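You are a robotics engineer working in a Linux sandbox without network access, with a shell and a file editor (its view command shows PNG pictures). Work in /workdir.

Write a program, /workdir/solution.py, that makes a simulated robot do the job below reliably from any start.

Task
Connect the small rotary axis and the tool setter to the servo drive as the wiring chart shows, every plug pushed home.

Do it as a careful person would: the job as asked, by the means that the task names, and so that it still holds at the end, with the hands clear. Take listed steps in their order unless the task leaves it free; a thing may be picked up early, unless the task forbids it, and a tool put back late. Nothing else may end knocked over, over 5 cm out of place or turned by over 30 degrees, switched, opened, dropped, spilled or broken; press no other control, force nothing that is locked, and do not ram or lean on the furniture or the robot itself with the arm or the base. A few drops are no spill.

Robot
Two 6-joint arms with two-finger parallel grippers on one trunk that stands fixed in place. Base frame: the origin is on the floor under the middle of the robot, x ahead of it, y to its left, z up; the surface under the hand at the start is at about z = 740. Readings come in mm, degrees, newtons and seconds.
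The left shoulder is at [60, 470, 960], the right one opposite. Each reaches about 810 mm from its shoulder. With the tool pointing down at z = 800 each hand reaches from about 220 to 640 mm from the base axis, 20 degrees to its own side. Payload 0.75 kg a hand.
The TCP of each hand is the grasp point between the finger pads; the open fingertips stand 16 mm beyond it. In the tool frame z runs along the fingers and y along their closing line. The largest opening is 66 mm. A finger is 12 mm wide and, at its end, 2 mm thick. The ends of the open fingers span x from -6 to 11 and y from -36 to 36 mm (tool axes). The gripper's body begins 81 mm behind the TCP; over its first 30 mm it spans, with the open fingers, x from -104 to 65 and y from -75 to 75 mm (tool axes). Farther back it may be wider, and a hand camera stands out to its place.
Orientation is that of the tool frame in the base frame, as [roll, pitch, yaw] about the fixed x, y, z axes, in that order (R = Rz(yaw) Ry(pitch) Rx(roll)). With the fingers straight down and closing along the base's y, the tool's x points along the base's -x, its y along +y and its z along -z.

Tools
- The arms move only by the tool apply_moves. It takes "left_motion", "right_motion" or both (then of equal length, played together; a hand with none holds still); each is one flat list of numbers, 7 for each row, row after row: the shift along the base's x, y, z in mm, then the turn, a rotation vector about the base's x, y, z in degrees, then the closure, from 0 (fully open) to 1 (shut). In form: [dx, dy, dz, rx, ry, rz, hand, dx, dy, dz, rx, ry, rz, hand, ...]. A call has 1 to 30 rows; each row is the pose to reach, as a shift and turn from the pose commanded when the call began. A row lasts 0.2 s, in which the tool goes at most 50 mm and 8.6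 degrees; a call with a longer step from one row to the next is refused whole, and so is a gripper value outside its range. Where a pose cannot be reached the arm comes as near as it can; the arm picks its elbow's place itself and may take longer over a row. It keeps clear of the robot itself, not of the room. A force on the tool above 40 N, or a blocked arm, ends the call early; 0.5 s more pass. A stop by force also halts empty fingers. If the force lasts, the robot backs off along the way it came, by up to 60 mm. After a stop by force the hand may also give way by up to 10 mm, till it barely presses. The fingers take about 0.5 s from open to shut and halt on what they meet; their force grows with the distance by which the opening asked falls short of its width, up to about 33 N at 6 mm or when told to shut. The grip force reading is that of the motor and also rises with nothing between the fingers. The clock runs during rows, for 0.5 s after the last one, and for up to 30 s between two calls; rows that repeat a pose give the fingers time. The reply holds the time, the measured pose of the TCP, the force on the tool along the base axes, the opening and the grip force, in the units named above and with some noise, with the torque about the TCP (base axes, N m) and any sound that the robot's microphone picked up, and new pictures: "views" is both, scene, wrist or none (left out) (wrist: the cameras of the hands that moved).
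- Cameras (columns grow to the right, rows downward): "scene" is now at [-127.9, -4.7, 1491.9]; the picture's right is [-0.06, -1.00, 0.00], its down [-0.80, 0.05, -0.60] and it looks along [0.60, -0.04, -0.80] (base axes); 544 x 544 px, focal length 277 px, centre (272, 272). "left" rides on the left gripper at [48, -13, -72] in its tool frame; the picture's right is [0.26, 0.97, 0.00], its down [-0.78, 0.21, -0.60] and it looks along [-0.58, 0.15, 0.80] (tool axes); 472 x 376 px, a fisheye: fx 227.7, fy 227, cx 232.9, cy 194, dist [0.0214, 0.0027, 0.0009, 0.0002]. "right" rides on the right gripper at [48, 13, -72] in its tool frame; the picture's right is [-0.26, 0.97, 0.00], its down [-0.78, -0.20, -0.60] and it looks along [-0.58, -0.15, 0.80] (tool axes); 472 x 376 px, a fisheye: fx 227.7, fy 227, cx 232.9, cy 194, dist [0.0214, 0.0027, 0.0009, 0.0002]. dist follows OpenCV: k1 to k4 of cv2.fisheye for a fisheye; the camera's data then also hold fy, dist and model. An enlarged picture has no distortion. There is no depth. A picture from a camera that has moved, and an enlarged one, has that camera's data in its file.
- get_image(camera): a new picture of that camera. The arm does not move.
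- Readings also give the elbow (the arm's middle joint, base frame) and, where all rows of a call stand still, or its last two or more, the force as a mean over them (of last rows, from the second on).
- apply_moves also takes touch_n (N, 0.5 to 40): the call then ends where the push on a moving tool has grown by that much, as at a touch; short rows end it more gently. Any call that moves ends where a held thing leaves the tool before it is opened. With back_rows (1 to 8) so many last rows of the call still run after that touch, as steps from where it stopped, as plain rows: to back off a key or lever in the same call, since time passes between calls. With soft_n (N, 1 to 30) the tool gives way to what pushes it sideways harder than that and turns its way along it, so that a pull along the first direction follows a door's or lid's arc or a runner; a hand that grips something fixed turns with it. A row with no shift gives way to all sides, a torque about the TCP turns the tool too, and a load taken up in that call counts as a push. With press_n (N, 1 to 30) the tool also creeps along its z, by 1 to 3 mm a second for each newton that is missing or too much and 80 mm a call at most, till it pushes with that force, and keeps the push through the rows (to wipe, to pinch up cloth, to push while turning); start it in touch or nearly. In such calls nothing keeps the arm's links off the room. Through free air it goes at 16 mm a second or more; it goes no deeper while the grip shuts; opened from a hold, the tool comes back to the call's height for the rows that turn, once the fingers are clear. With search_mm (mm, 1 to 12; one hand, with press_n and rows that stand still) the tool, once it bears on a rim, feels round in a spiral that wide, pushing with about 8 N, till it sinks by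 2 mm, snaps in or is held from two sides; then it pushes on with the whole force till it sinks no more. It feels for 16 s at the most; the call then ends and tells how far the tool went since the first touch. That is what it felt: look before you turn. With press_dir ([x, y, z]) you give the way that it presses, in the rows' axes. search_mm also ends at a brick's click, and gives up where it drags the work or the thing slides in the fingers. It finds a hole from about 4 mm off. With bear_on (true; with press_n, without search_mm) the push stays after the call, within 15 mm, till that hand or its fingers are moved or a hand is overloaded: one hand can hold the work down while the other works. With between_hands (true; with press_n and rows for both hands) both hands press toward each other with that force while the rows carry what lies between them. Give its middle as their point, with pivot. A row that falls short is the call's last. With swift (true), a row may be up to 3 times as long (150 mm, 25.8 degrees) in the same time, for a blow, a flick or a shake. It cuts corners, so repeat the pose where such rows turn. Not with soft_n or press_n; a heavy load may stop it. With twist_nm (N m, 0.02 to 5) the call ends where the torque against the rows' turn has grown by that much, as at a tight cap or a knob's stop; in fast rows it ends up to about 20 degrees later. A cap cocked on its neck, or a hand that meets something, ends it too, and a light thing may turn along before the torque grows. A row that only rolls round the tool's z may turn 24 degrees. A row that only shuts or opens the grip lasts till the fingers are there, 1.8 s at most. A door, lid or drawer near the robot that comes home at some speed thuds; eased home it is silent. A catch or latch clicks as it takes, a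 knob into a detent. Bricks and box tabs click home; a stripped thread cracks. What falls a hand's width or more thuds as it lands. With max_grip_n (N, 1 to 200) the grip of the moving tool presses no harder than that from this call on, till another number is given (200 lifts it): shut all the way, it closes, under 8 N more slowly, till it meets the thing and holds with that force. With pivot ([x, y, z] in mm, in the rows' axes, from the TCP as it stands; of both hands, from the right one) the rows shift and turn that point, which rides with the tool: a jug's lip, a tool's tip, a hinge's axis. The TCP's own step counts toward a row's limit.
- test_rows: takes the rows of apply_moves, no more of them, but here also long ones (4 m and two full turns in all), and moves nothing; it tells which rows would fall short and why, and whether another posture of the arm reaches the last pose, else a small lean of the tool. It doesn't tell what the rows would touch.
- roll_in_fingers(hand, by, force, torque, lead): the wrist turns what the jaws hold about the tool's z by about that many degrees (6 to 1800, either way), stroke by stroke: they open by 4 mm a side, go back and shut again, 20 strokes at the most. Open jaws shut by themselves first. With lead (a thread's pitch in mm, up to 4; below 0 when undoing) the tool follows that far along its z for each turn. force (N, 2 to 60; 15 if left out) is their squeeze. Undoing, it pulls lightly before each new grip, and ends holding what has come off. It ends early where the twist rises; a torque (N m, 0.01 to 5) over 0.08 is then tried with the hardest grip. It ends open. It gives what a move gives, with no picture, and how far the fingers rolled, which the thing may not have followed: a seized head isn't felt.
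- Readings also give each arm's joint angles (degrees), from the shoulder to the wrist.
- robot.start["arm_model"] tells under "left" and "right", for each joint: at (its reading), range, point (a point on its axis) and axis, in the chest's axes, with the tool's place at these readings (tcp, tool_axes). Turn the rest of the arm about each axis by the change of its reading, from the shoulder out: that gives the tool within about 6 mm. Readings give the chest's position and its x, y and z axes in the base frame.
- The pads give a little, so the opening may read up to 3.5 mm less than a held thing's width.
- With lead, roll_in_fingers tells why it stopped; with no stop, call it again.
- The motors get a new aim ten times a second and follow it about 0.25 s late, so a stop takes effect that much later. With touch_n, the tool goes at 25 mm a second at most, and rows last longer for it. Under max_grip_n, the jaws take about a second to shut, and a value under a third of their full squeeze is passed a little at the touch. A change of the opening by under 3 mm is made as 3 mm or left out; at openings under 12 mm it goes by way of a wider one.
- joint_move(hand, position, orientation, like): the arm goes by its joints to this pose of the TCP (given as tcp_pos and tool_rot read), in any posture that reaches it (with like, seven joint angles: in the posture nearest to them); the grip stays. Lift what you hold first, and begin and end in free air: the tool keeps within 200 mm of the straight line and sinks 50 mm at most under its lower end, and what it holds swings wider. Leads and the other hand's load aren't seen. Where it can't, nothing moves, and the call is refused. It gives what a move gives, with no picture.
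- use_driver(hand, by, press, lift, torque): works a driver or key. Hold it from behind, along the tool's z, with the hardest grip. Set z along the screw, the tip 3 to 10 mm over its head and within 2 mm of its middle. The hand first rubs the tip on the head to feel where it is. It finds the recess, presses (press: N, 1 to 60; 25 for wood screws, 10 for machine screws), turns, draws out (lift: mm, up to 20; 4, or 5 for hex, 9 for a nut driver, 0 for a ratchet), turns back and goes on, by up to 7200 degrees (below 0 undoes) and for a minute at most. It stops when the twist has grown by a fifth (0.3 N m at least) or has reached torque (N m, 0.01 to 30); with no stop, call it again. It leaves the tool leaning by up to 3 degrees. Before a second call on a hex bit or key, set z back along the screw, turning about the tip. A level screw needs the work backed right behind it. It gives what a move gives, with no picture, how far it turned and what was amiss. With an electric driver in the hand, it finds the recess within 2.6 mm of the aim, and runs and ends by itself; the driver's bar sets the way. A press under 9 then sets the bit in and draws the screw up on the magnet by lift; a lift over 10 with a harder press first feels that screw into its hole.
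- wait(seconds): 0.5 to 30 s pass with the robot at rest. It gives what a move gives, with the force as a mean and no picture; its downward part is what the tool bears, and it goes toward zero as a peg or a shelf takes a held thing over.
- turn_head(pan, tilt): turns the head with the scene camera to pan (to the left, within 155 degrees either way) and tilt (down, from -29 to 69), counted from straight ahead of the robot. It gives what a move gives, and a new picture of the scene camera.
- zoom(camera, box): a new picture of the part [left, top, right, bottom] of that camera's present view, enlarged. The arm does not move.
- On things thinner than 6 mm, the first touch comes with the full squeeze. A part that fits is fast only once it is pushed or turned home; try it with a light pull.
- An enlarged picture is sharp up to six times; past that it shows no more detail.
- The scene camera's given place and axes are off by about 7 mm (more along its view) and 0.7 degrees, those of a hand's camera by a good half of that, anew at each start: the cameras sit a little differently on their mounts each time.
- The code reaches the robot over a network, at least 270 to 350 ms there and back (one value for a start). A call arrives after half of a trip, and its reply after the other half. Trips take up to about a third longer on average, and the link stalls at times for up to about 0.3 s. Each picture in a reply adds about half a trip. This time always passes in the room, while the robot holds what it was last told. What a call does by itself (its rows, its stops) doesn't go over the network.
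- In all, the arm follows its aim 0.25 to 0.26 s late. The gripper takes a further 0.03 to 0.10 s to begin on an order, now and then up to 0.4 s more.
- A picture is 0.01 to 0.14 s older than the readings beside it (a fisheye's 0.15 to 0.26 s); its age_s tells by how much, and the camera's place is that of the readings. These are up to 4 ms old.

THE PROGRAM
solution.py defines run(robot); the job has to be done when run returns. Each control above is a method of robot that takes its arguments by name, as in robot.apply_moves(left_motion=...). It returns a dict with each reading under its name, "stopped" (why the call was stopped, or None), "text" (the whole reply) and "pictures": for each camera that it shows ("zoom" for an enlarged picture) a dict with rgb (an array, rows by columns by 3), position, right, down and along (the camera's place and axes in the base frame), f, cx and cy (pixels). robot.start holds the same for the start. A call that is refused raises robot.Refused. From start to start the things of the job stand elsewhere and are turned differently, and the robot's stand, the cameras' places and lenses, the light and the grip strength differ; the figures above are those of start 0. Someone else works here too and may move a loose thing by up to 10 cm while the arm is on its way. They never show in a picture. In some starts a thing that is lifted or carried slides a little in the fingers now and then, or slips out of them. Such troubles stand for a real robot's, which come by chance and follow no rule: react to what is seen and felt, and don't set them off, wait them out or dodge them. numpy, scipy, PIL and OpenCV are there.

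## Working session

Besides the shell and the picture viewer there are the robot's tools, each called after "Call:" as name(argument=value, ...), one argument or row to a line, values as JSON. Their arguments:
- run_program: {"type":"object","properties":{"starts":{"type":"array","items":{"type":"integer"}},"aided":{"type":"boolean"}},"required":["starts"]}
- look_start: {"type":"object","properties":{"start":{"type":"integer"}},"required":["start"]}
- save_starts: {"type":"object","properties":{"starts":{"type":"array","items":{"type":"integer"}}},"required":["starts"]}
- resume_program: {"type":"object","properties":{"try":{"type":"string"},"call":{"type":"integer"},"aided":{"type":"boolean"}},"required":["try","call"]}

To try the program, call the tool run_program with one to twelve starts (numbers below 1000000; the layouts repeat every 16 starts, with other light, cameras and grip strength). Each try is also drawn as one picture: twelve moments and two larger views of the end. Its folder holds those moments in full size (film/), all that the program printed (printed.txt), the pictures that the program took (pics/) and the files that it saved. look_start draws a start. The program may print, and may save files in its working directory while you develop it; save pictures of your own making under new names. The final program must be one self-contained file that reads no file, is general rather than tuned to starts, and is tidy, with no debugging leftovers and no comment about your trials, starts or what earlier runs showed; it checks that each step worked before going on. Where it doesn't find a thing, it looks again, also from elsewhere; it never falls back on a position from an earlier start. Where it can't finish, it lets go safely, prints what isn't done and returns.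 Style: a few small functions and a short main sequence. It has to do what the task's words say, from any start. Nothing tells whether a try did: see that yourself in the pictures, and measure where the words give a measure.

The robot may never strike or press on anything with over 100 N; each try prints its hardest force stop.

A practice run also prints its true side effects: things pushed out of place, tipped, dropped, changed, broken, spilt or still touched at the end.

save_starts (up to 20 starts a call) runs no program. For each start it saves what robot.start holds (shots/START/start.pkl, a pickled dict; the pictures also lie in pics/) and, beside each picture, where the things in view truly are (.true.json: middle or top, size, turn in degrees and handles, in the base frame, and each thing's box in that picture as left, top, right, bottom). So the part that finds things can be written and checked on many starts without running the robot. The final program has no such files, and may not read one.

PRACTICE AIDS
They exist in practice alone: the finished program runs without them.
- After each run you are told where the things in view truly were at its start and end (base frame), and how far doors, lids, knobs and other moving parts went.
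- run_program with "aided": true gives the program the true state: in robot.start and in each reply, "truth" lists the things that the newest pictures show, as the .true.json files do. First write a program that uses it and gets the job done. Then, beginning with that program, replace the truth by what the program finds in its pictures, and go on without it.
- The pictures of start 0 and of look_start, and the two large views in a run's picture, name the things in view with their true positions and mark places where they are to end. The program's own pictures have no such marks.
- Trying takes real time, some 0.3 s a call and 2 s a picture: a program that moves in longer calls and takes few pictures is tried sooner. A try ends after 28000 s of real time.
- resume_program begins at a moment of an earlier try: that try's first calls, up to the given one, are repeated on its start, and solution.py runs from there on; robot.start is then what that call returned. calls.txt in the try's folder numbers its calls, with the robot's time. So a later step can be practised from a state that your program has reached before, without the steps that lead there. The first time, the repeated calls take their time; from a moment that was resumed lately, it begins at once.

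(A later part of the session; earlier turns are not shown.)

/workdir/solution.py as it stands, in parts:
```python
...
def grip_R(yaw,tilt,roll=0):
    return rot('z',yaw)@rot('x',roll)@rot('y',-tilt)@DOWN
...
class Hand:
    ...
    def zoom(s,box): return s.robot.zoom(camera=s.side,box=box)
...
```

View /workdir/dev/a.png

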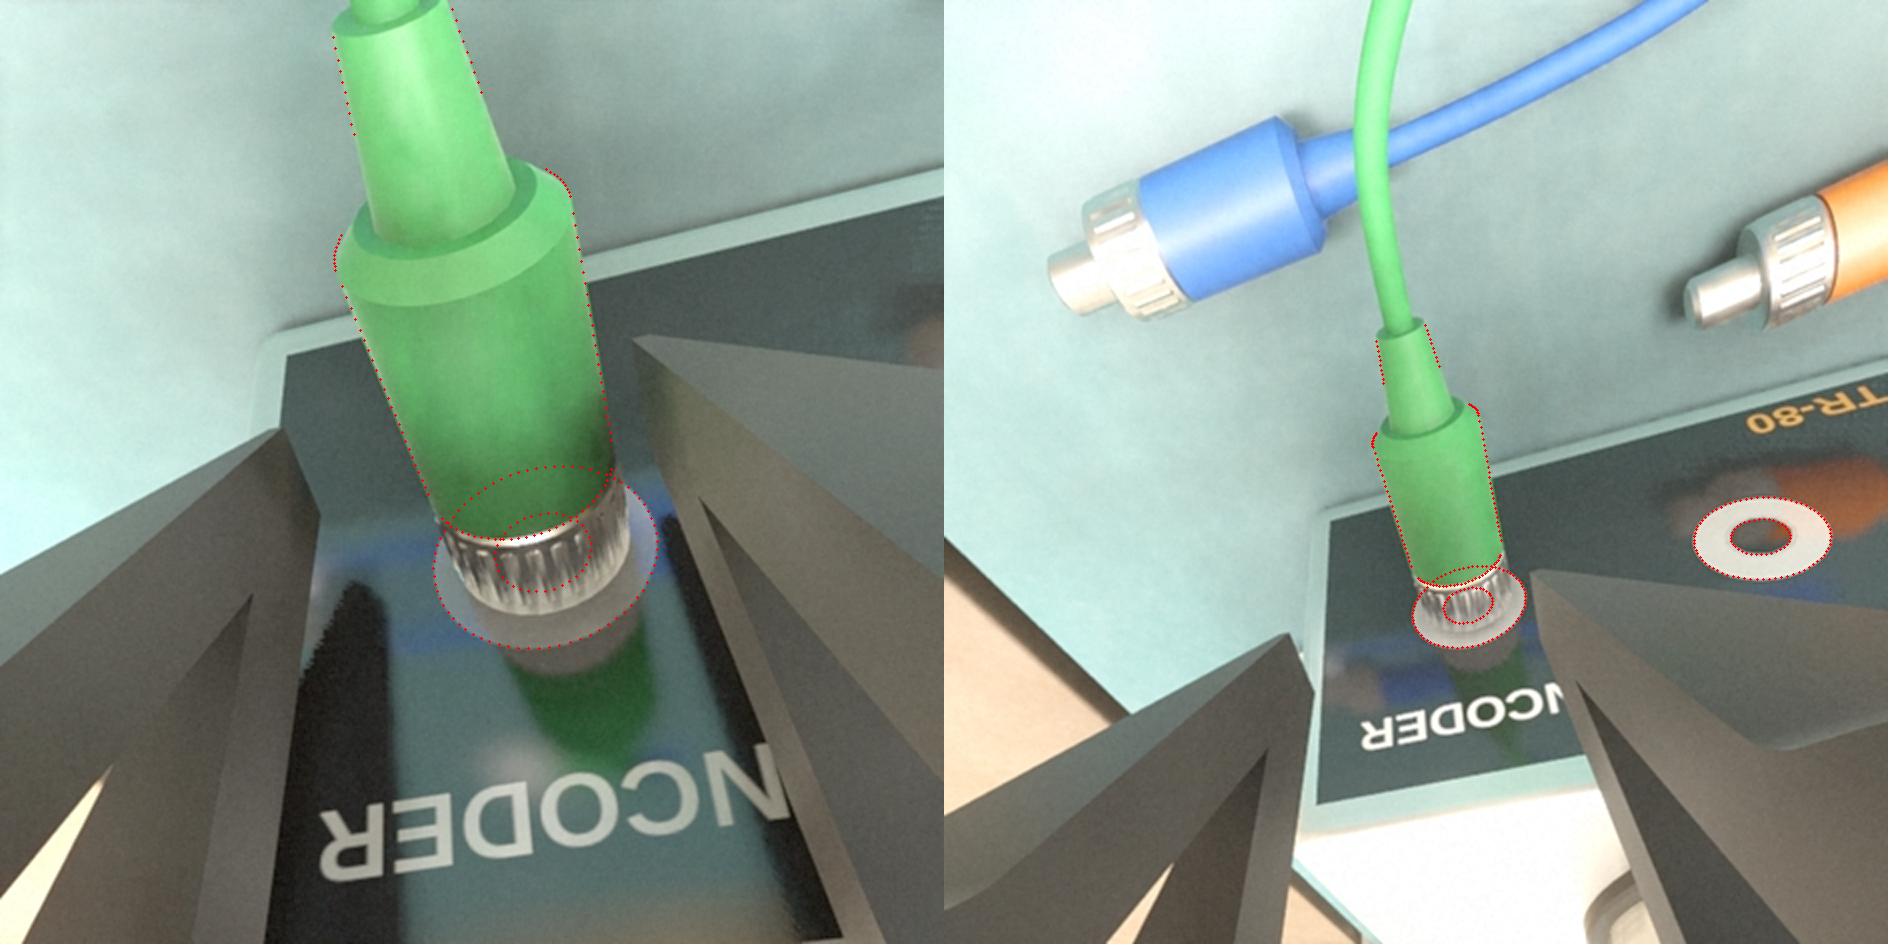

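```bash
cd /workdir; cat > dev/t11.py <<'E'
import pickle,cv2,numpy as np,sys
ims=[]
for s in map(int,sys.argv[1:]):
    o=pickle.load(open(f"runs/{'003' if s<12 else '004'}_start{s}/out.pkl",'rb'))
    im=o[1]['pictures']['zoom']['rgb'][:,:,::-1][120:470].copy(); im=cv2.resize(im,None,fx=1.7,fy=1.7,interpolation=cv2.INTER_CUBIC)
    cv2.putText(im,str(s),(5,25),0,0.9,(0,0,255),2); ims.append(im)
cv2.imwrite('dev/a.png',np.vstack([np.hstack(ims[i:i+2]) for i in range(0,len(ims),2)]))
E
python3 dev/t11.py 4 11 15 6 9 2; cat dev/geo.py; python3 - <<'E'
import pickle
s=pickle.load(open('/workdir/shots/0/start.pkl','rb'))
print(s.keys())
for k,v in s['arm_model']['left'].items(): print(k,v)
E
```

```text
import pickle,cv2,numpy as np,glob
def ray(p,u,v):
    return p['right']*(u-p['cx'])/p['f']+p['down']*(v-p['cy'])/p['f']+p['along']
def onz(p,u,v,z):
    d=ray(p,u,v); return p['position']+d*(z-p['position'][2])/d[2]
def rings(p):
    g=cv2.GaussianBlur(p['rgb'].min(2),(0,0),0.7)
    bg=cv2.morphologyEx(g,cv2.MORPH_OPEN,np.ones((15,15),np.uint8))
    th=((g.astype(int)-bg>35)&(bg<80)).astype(np.uint8)
    cs,h=cv2.findContours(th,cv2.RETR_CCOMP,cv2.CHAIN_APPROX_NONE)
    out=[]
    for c,hh in zip(cs,h[0]):
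        if hh[3]<0 and hh[2]>=0 and len(c)>50:
            e=cv2.fitEllipse(c); A=np.pi*e[1][0]*e[1][1]/4
            if abs(cv2.contourArea(c)/A-1)<0.03 and len(cs[hh[2]])>5:
                e2=cv2.fitEllipse(cs[hh[2]])
                if 0.35<max(e2[1])/max(e[1])<0.65: out.append((e,e2))
    return sorted(out,key=lambda e:e[0][0][0])
if __name__=='__main__':
  np.set_printoptions(precision=1,suppress=True,linewidth=200)
  for s in range(16):
    o=pickle.load(open(glob.glob(f'runs/00[34]_start{s}/out.pkl')[0],'rb'))
    t=[x for x in o[1]['truth'] if x['name']=='yellow lead'][0]; c=np.array(max(t['corners'],key=lambda q:q[2]))
    line=f'{s} {c[:2]} '
    for k,sl in ((2,slice(0,4)),(3,slice(-3,None))):
        p=o[k]['pictures']['zoom']; R=rings(p)[sl]
        P=np.array([onz(p,*e[0][0],780) for e in R])
        d=P[0]-P[-1]; dep=(P[0]-p['position'])@p['along']
        line+=f"| n{len(P)} c {P.mean(0)[:2]-c[:2]} sp {np.linalg.norm(d)/(len(P)-1):.1f} yaw {np.degrees(np.arctan2(-d[0],d[1])):.1f} D {max(R[0][0][1])*dep/p['f']:.1f} {max(R[0][1][1])*dep/p['f']:.1f} "
    print(line)
dict_keys(['stopped', 'text', 't', 'left_tcp_pos', 'left_tool_rot', 'left_ft_force', 'left_torque', 'left_finger_gap', 'left_gripper_force', 'left_joint angles', 'left_elbow', 'right_tcp_pos', 'right_tool_rot', 'right_ft_force', 'right_torque', 'right_finger_gap', 'right_gripper_force', 'right_joint angles', 'right_elbow', 'chest position', 'chest axes', 'head pan, tilt', 'pictures', 'arm_model'])
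at [53.47, 25.08, 0.0, 57.84, 0.06, 97.86, 53.4]
range [[-175.0, 175.0], [-104.0, 70.0], [0.0, 0.0], [2.0, 178.0], [-175.0, 175.0], [-105.0, 126.0], [-175.0, 175.0]]
point [[60.0, 470.0, -48.0], [60.0, 470.0, 0.0], [60.0, 470.0, 0.0], [167.8, 324.5, 246.5], [285.9, 165.0, 271.2], [345.0, 85.3, 283.5], [344.0, 86.3, 178.8]]
axis [[0.0, 0.0, -1.0], [0.8036, 0.5952, 0.0], [0.0, 0.0, 0.0], [0.8036, 0.5952, 0.0], [-0.5906, 0.7974, -0.1234], [0.8037, 0.5951, -0.001], [0.0088, -0.0102, 0.9999]]
slides [False, False, False, False, False, False, False]
tcp [343.3, 87.3, 83.8]
tool_axes [[-1.0, 0.0005, 0.008], [0.0006, 0.9999, 0.0102], [-0.008, 0.0102, -0.9999]]
```

View /workdir/dev/a.png

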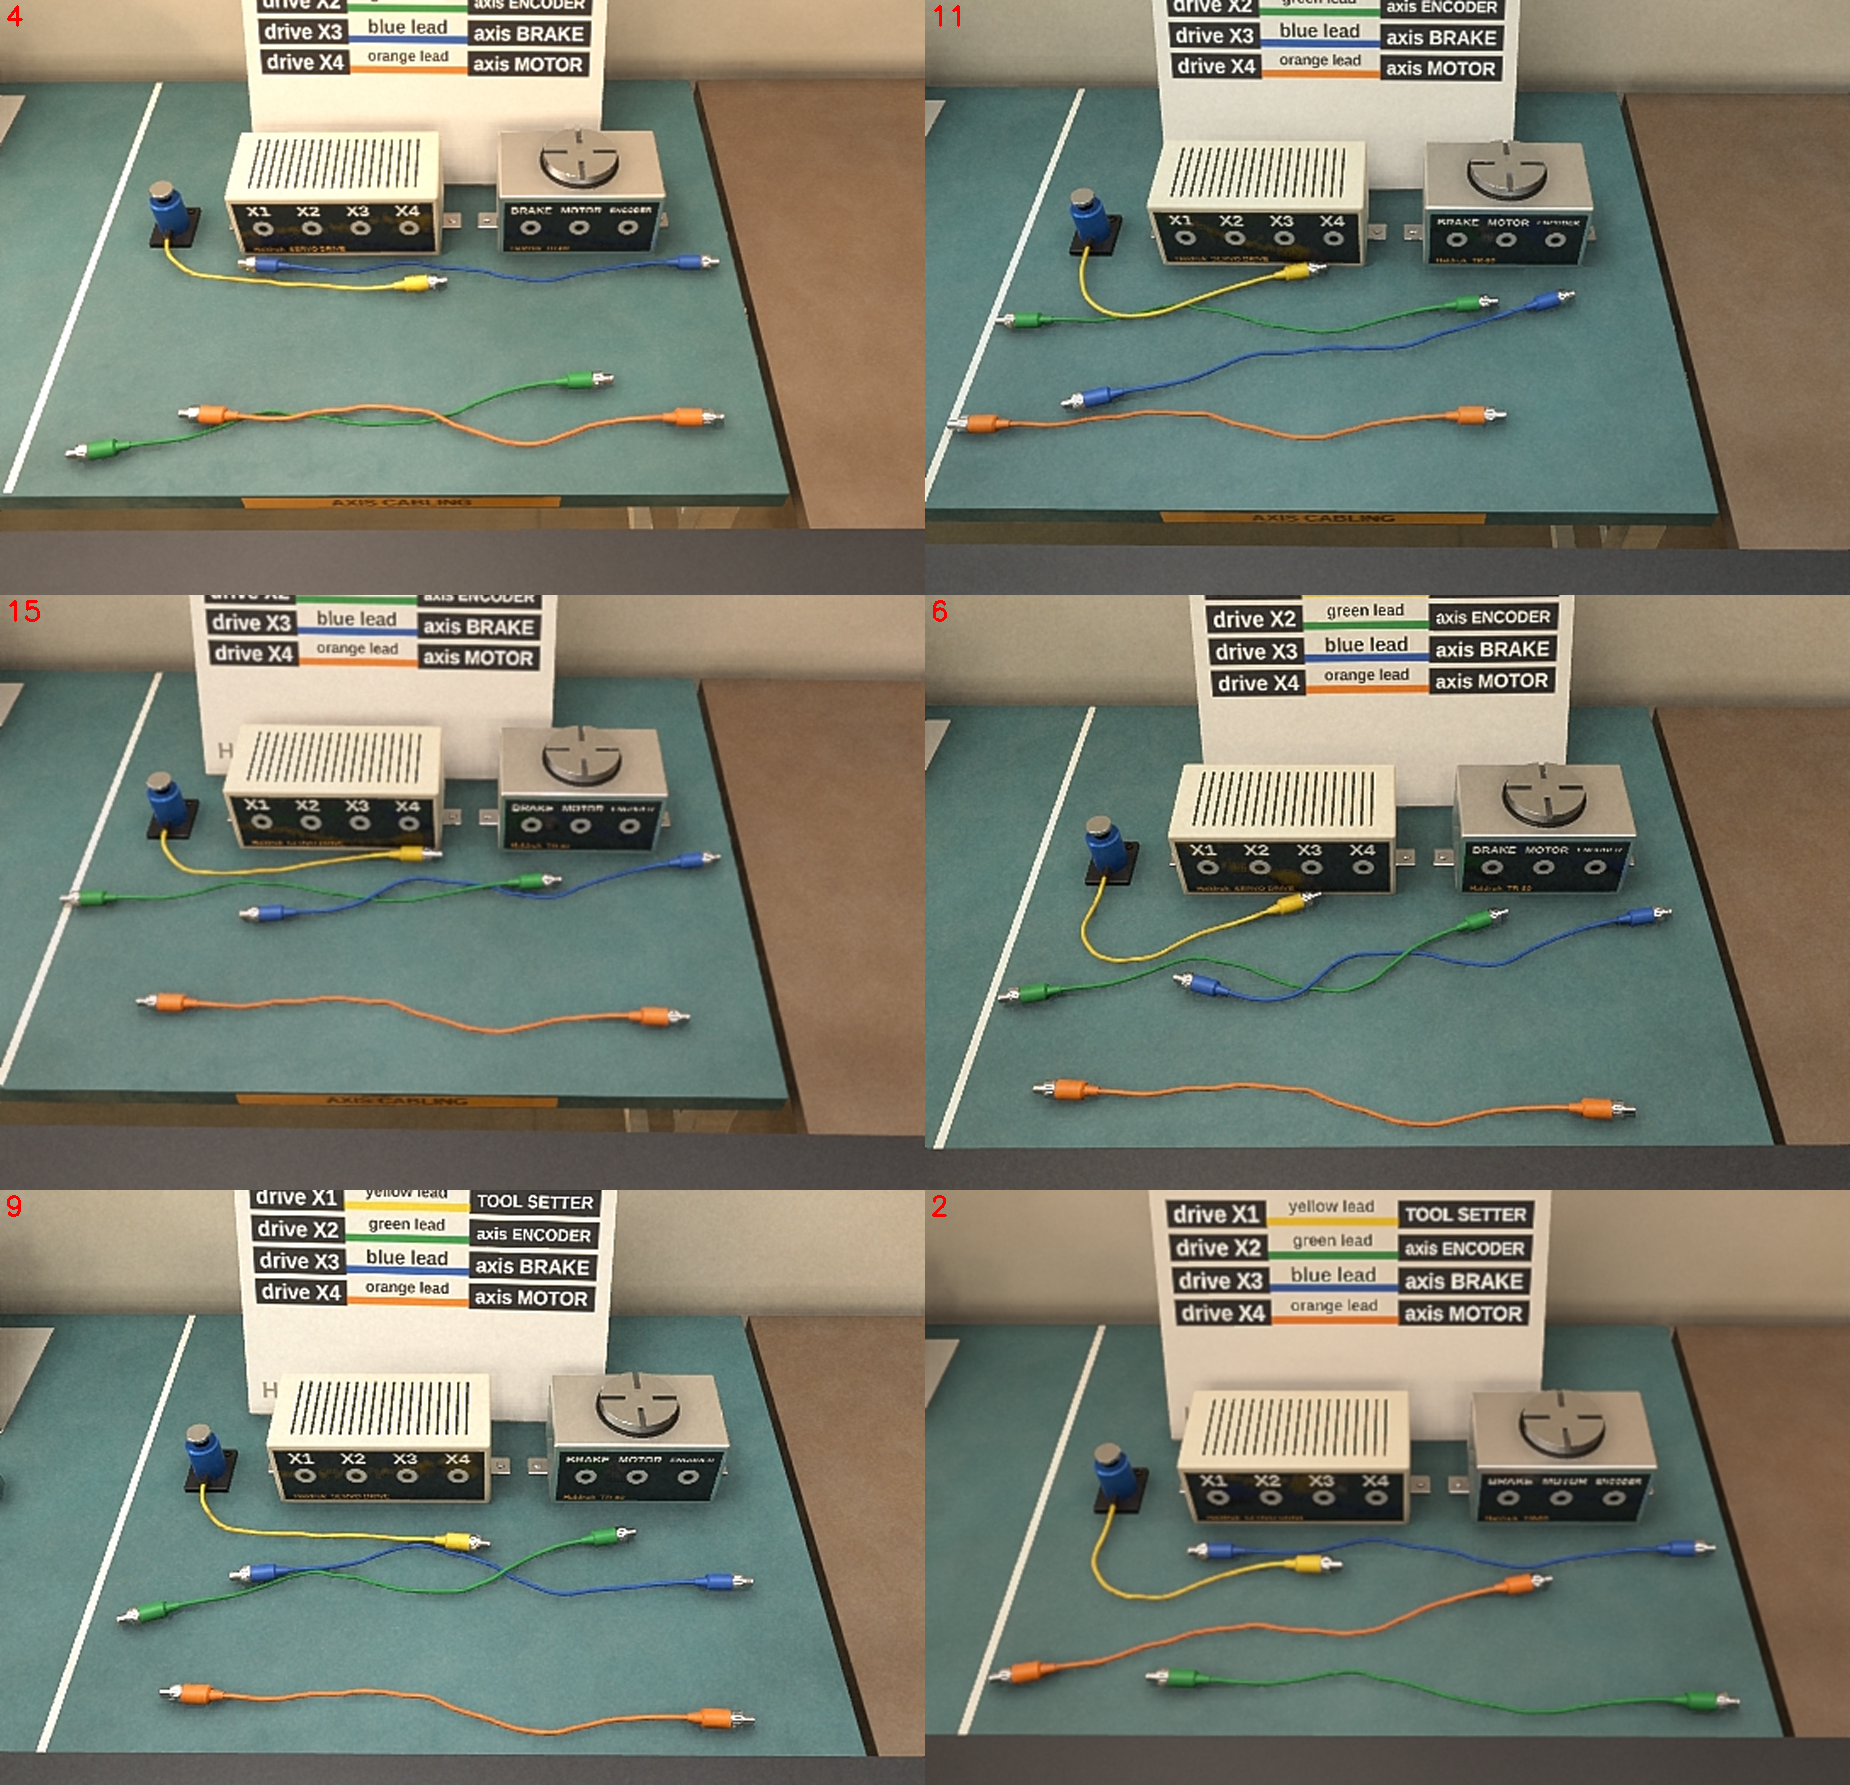

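```bash
cd /workdir; ls runs/009_start0 runs/009_start0/pics | head -50; cat runs/009_start0/pics/$(ls runs/009_start0/pics | grep json | head -1); df -h /workdir | tail -1; python3 dev/geo.py | cut -c1-150; python3 - <<'E'
import pickle,cv2,numpy as np,glob
ims=[]
for s in (0,2,4,7,13,15):
    o=pickle.load(open(glob.glob(f'/workdir/runs/00[34]_start{s}/out.pkl')[0],'rb'))
    ims.append(o[4]['pictures']['zoom']['rgb'][:,:,::-1])
cv2.imwrite('/workdir/dev/a.png',np.vstack([np.hstack(ims[:3]),np.hstack(ims[3:])]))
E
```

```text
runs/009_start0:
calls.txt
film
film.png
log.txt
out.pkl
pics
printed.txt
solution.py

runs/009_start0/pics:
000_left.json
000_left.png
000_right.json
000_right.png
000_scene.json
000_scene.png
004_zoom.json
004_zoom.png
008_zoom.json
008_zoom.png
011_zoom.json
011_zoom.png
018_zoom.json
018_zoom.png
020_zoom.json
020_zoom.png
022_zoom.json
022_zoom.png
025_zoom.json
025_zoom.png
027_zoom.json
027_zoom.png
029_zoom.json
029_zoom.png
033_zoom.json
033_zoom.png
036_zoom.json
036_zoom.png
040_zoom.json
040_zoom.png
043_zoom.json
043_zoom.png
046_zoom.json
046_zoom.png
049_zoom.json
049_zoom.png
051_zoom.json
051_zoom.png
{"position": [296.0, 73.6, 1116.5], "right": [-0.2556, 0.9668, 0.0107], "down": [0.7808, 0.1999, 0.5919], "along": [0.5701, 0.1596, -0.8059], "f": 227.7, "cx": 232.9, "cy": 194.0, "fy": 227.0, "dist": [0.0214, 0.0027, 0.0009, 0.0002], "model": "fisheye", "age_s": 0.162}/dev/vda        252G  1.7G   80G   3% /
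0 [520. 210.] | n4 c [  -5.1 -198. ] sp 54.7 yaw 0.7 D 22.2 10.4 | n3 c [  -1.8 -471.7] sp 54.9 yaw 0.8 D 22.6 10.8 
1 [470. 310.] | n4 c [  -4.9 -200.1] sp 54.8 yaw 0.9 D 22.7 10.5 | n3 c [  -0.6 -474.9] sp 55.2 yaw 0.9 D 22.4 10.9 
2 [470. 310.] | n4 c [ -14.7 -196.7] sp 54.6 yaw -0.2 D 22.5 10.6 | n3 c [ -15.5 -470. ] sp 54.7 yaw -0.2 D 22.1 10.9 
3 [570. 310.] | n4 c [  -2.5 -190.5] sp 54.4 yaw -0.3 D 22.4 10.4 | n3 c [  -4.1 -462. ] sp 54.3 yaw -0.4 D 22.1 10.7 
4 [570. 360.] | n4 c [  -2.9 -195.7] sp 54.3 yaw 0.4 D 22.7 10.8 | n3 c [  -1.1 -467.3] sp 54.5 yaw 0.3 D 22.2 10.6 
5 [520. 260.] | n4 c [  -8.4 -201.2] sp 54.3 yaw -0.1 D 21.9 10.9 | n3 c [  -9.1 -472.8] sp 54.5 yaw -0.1 D 22.2 10.8 
6 [520. 310.] | n4 c [ -16.  -180.5] sp 55.4 yaw 0.0 D 22.7 10.9 | n3 c [ -15.8 -456.8] sp 55.2 yaw 0.0 D 22.5 10.9 
7 [520. 210.] | n4 c [  -0.5 -202. ] sp 55.0 yaw -0.7 D 22.5 10.5 | n3 c [  -4.  -476.5] sp 54.9 yaw -0.8 D 23.0 10.6 
8 [520. 310.] | n4 c [  -9.3 -210.2] sp 54.4 yaw 0.6 D 22.6 10.6 | n3 c [  -6.2 -483.2] sp 54.9 yaw 0.6 D 22.5 10.8 
9 [520. 310.] | n4 c [ -37.1 -203.2] sp 53.8 yaw -0.3 D 22.1 10.5 | n3 c [ -38.6 -472.5] sp 54.0 yaw -0.4 D 22.1 10.4 
10 [520. 360.] | n4 c [  -5. -192.] sp 55.6 yaw 0.2 D 23.3 11.1 | n3 c [  -4. -470.] sp 55.7 yaw 0.2 D 22.5 10.8 
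11 [570. 360.] | n4 c [ -16.2 -196.3] sp 54.5 yaw -0.5 D 22.8 10.9 | n3 c [  85.2 -479.4] sp 160.5 yaw -76.7 D 18.4 11.7 
12 [520. 360.] | n4 c [ -16.6 -186.8] sp 53.7 yaw 0.3 D 22.4 10.5 | n3 c [ -15.4 -454.4] sp 53.4 yaw 0.3 D 21.7 10.4 
13 [470. 310.] | n4 c [ -14.6 -207.4] sp 54.1 yaw -0.2 D 22.1 10.7 | n3 c [ -15.4 -477.9] sp 54.2 yaw -0.2 D 22.0 10.7 
14 [520. 210.] | n4 c [ -30.7 -195.5] sp 54.0 yaw -0.4 D 22.2 10.5 | n3 c [  69.5 -484.3] sp 155.5 yaw -80.8 D 18.4 11.8 
15 [570. 360.] | n4 c [   0.7 -194. ] sp 55.0 yaw -0.9 D 22.9 11.1 | n3 c [  -4.  -467.9] sp 54.6 yaw -1.0 D 22.3 10.6 
```

View /workdir/dev/a.png

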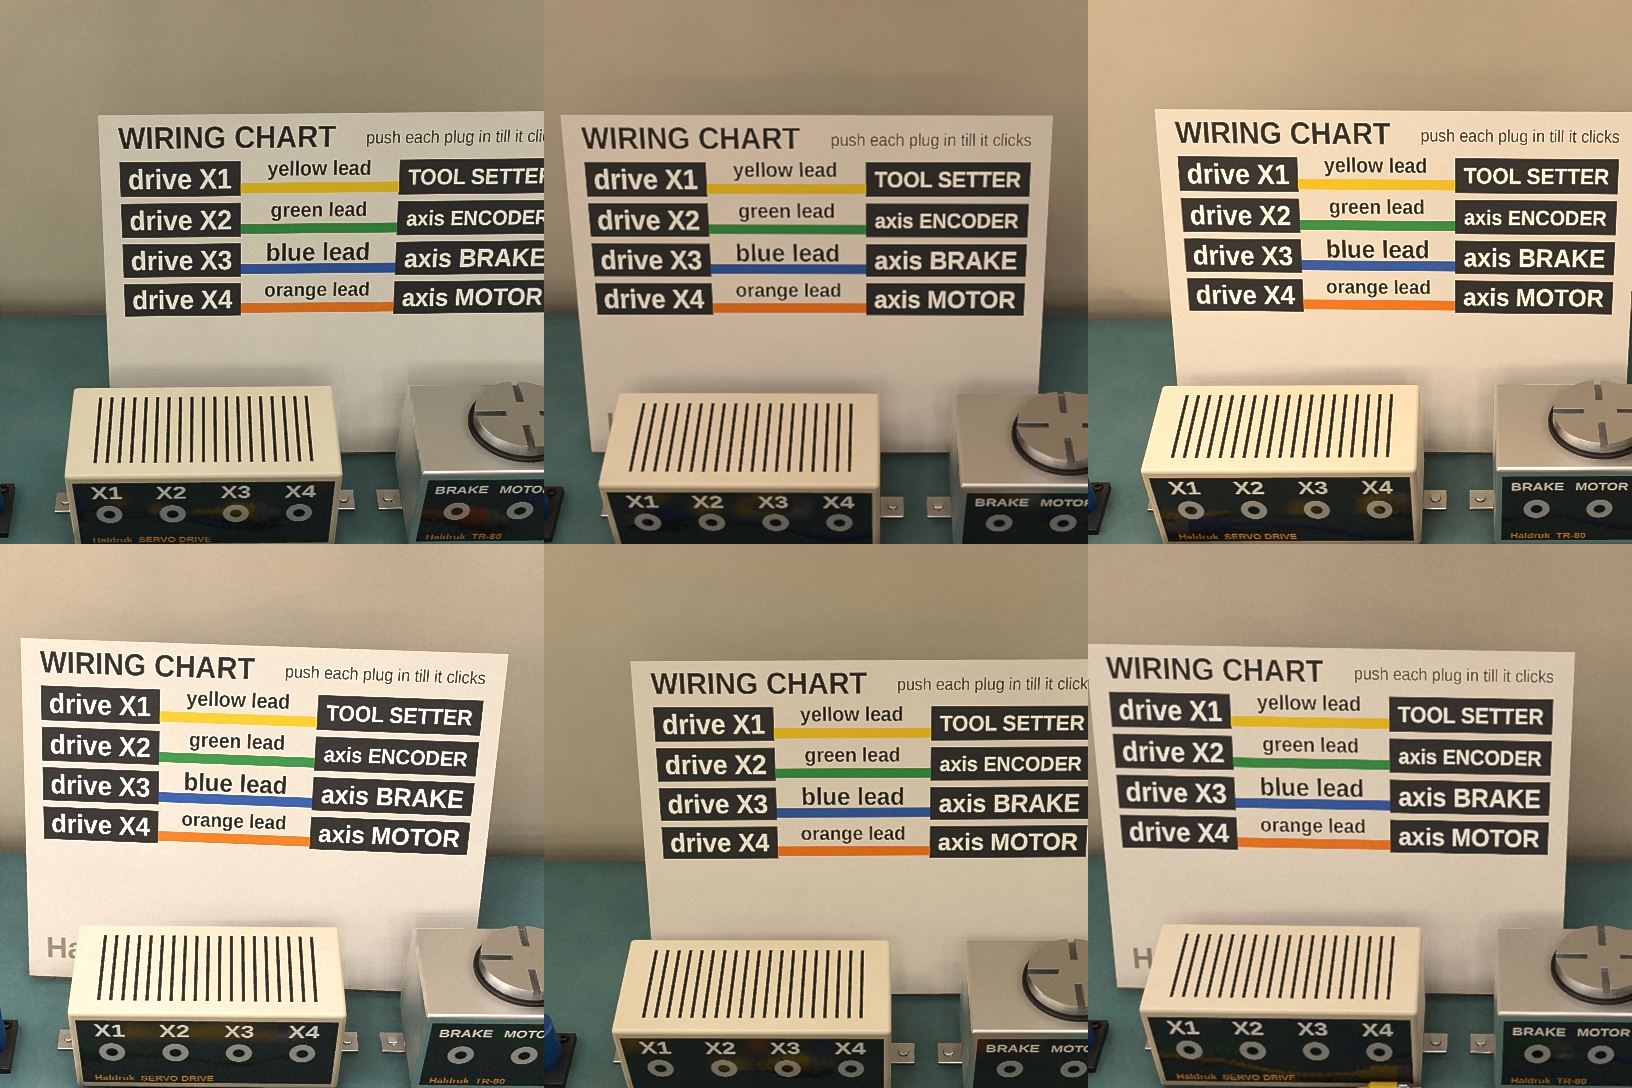

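```bash
mkdir -p /workdir/src; cd /workdir; cat > src/p1_base.py <<'E'
"""Wires the rotary axis and the tool setter to the servo drive as the wiring chart shows.

Lengths are in mm, angles in degrees and forces in N.
"""
from collections import namedtuple
from dataclasses import dataclass
from itertools import product

import cv2
import numpy as np
from scipy.optimize import least_squares, linear_sum_assignment
from scipy.spatial.transform import Rotation
import pickle, traceback  #DBG
np.set_printoptions(precision=1, suppress=True, linewidth=200)  #DBG
LOG, KEPT, ZOOMS = [], [], [0]  #DBG
def log(*a): LOG.append(' '.join(f'{x:.2f}' if isinstance(x, (float, np.floating)) else str(x) for x in a))  #DBG
def keep(name, view, *a): KEPT.append((name, view.number, view.position, *[tuple(x) if isinstance(x, tuple) else x for x in a]))  #DBG

TABLE_Z = 740
# A plug is measured along its axis from where the coloured body meets the metal collar.
BODY_RADIUS, BODY_END, BOOT_START, BOOT_END, COLLAR_END, PIN_END = 8.3, -23.2, -25.1, -36.8, 10.7, 22
RING_RADIUS, HOLE_RADIUS, SOCKET_PITCH, SOCKET_Z, BOX_TOP = 11.1, 4.8, 54, TABLE_Z + 46, TABLE_Z + 92
TINTS = {'yellow': (.5, .5, -1), 'green': (-.3, 1, -.7), 'blue': (0, -1, 1), 'orange': (1, -.6, -.4)}
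AHEAD, LEFT, UP = np.eye(3)

Part = namedtuple('Part', 'point axis')   # a plug or a socket; the axis points the way a plug goes in


class Setback(Exception):
    """A step did not work."""


# ---------------------------------------------------------------- geometry

def unit(v):
    return v / np.linalg.norm(v, axis=-1, keepdims=True)


def length(v):
    return np.linalg.norm(v, axis=-1)


def across(v, axis):
    return v - (v @ axis) * axis


def level_axis(yaw):
    return np.array([np.cos(np.radians(yaw)), np.sin(np.radians(yaw)), 0])


def turn_between(a, b):
    """The smallest rotation that takes direction a to direction b."""
    normal = np.cross(a, b)
    return Rotation.from_rotvec(unit(normal + 1e-12) * np.arctan2(length(normal), a @ b)).as_matrix()


def attitude(axis, tilt, roll=0):
    """Tool axes for fingers that point down, close across the axis, lean along it by tilt and round it by roll."""
    side = unit(np.cross(UP, axis))
    lean = Rotation.from_euler('XY', [roll, 180 - tilt], degrees=True).as_matrix()
    return np.column_stack([axis, side, np.cross(axis, side)]) @ lean


# ---------------------------------------------------------------- cameras and hands

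class View:
    """A picture with its camera, whose given place is corrected by a shift."""

    def __init__(self, picture, shift):
        self.rgb, self.focal = picture['rgb'], picture['f']
        self.position = np.array(picture['position']) + shift
        self.centre = np.array([picture['cx'], picture['cy']])
        self.axes = Rotation.from_matrix([picture['right'], picture['down'], picture['along']]).as_matrix()
        self.number = ZOOMS[0]  #DBG

    def project(self, points):
        local = (points - self.position) @ self.axes.T
        return self.centre + self.focal * local[..., :2] / local[..., 2:]

    def scale(self, point):
        """Pixels to the mm at this point."""
        return self.focal / ((point - self.position) @ self.axes[2])

    def at_scale(self, pixel, scale):
        return self.position + np.append(pixel - self.centre, self.focal) @ self.axes / scale

    def at_height(self, pixel, z):
        ray = self.at_scale(pixel, 1) - self.position
        return self.position + ray * (z - self.position[2]) / ray[2]


class Head:
    def __init__(self, robot):
        self.robot, self.shift = robot, np.zeros(3)
        self.turn(0)

    def turn(self, pan):
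        self.picture = self.robot.turn_head(pan=pan, tilt=50)['pictures']['scene']

    def look(self, point, radius):
        """An enlarged picture of what lies round this point."""
        whole = View(self.picture, self.shift)
        half = radius * whole.scale(point)
        middle = np.clip(whole.project(point), half, len(whole.rgb) - half)
        reply = self.robot.zoom(camera='scene', box=[round(v) for v in (*middle - half, *middle + half)])
        ZOOMS[0] += 1  #DBG
        return View(reply['pictures']['zoom'], self.shift)


class Hand:
    def __init__(self, robot, name):
        self.robot, self.name, self.side = robot, name, 1 if name == 'left' else -1
        self.shoulder = np.add(robot.start['chest position'], robot.start['arm_model'][name]['point'][1])
        self.closure, self.camera_shift = 0, np.zeros(3)
        self.read(robot.start)

    def read(self, reply):
        self.position = np.array(reply[self.name + '_tcp_pos'])
        self.axes = Rotation.from_euler('xyz', reply[self.name + '_tool_rot'], degrees=True).as_matrix()
        self.force, self.gap = np.array(reply[self.name + '_ft_force']), reply[self.name + '_finger_gap']
        self.stopped, self.text = reply['stopped'], reply['text']

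    def move(self, shift, turn=(0, 0, 0), step=30, **options):
        """Shifts the commanded pose and turns it by a rotation vector, along a straight line."""
        count = int(min(max(length(shift) / step, length(turn) / 7), 29)) + 1
        rows = [[*np.multiply(shift, k / count), *np.multiply(turn, k / count), self.closure] for k in range(1, count + 1)]
        self.read(self.robot.apply_moves(**{self.name + '_motion': np.ravel(rows).tolist()}, **options))
        log('  ', self.name[0], self.text.split('\n')[0], 'by', np.array(shift, float), np.array(turn, float), 'p', self.position, 'F', self.force, 'gap', self.gap, self.stopped or '', *[l for l in self.text.split('\n') if not l.startswith(('t:', 'left', 'right', 'chest', 'head'))])  #DBG

    def go(self, position, axes, **options):
        """Moves by as much as the measured pose is off this one."""
        self.move(position - self.position, Rotation.from_matrix(axes @ self.axes.T).as_rotvec(degrees=True), **options)

    def park(self):
        """Goes up and aside, out of the scene camera's way."""
        self.go(self.shoulder + [220, 0, 100], attitude(AHEAD, 0))

    def look(self, radius):
        """An enlarged picture from the hand's camera, so many pixels round the fingertips."""
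        top = max(165 - radius, 0)
        reply = self.robot.zoom(camera=self.name, box=[233 - radius, top, 233 + radius, top + 2 * radius])
        ZOOMS[0] += 1  #DBG
        return View(reply['pictures']['zoom'], self.axes @ self.camera_shift)

E
cat > dev/survey_exp.py <<'E'
def find_rings(view):
    grey = cv2.GaussianBlur(view.rgb.min(2), (0, 0), 0.7)
    rings = []
    for level in (50, 70, 100, 130):
        outlines, tree = cv2.findContours((grey > level).astype('u1'), cv2.RETR_CCOMP, cv2.CHAIN_APPROX_NONE)
        for hole, parent in zip(outlines, tree[0][:, 3] if outlines else []):
            if parent < 0 or len(hole) < 12:
                continue
            centre, sizes, _ = cv2.fitEllipse(outlines[parent])
            area = np.pi / 4 * np.prod(sizes)
            if abs(cv2.contourArea(outlines[parent]) / area - 1) < 0.04 and 0.12 < cv2.contourArea(hole) / area < 0.35 \
                    and all(length(centre - other) > 5 for other, _ in rings):
                rings.append((np.array(centre), max(sizes) / (2 * RING_RADIUS)))
    return rings
def run(robot):
    hands=[Hand(robot,'left'),Hand(robot,'right')]
    for h in hands: h.park()
    head=Head(robot); pts=[]
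    for y in (-260,-110,40,190):
        v=head.look(np.array([505,y,SOCKET_Z]),190); keep('tile',v)
        for c,s in find_rings(v):
            P=v.at_height(c,SOCKET_Z)
            if abs(s/v.scale(P)-1)<0.15 and all(length(P-q)>10 for q in pts): pts.append(P)
    pts=np.array(sorted(pts,key=lambda p:-p[1])); log(pts)
    pts=pts[abs(pts[:,0]-np.median(pts[:,0]))<15]
    mid=pts.mean(0)
    keep('chart',head.look(mid+[200,0,130],330))
    for y in (-220,0,220): keep('table',head.look(np.array([400,mid[1]+y+50,TABLE_Z]),220))
    for h,row in zip(hands,(pts[:4],pts[4:])):
        h.go(np.array([400,h.side*350,1050]),attitude(AHEAD,70))
        keep('cal',h.look(130),h.position,h.axes,h.gap)
        h.go(row.mean(0)+[-65,0,130],attitude(AHEAD,45))
        h.go(row.mean(0)+[-65,0,72],attitude(AHEAD,45))
        keep('panel',h.look(165),h.position,h.axes,row)
        h.go(row.mean(0)+[-65,0,130],attitude(AHEAD,45))
        h.park()
    open('log.txt','w').write('\n'.join(LOG)); pickle.dump(KEPT,open('out.pkl','wb'))
E
cat src/p1_base.py dev/survey_exp.py > solution.py; python3 -c "
import solution as s, numpy as np
print(s.attitude(s.AHEAD,0)); print(s.attitude(s.level_axis(-87),15,10)*100)
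import sys; sys.path.insert(0,'dev'); import os; os.chdir('/tmp'); sys.path.insert(0,'/workdir/dev'); import lib0; print(lib0.grip_R(-87,15,10)*100)"
```

```text
[[-1.  0.  0.]
 [ 0.  1.  0.]
 [-0.  0. -1.]]
[[ -0.6  98.3  18.1]
 [ 96.7   5.2 -25. ]
 [-25.5  17.4 -95.1]]
[[ -0.6  98.3  18.1]
 [ 96.7   5.2 -25. ]
 [-25.5  17.4 -95.1]]
```

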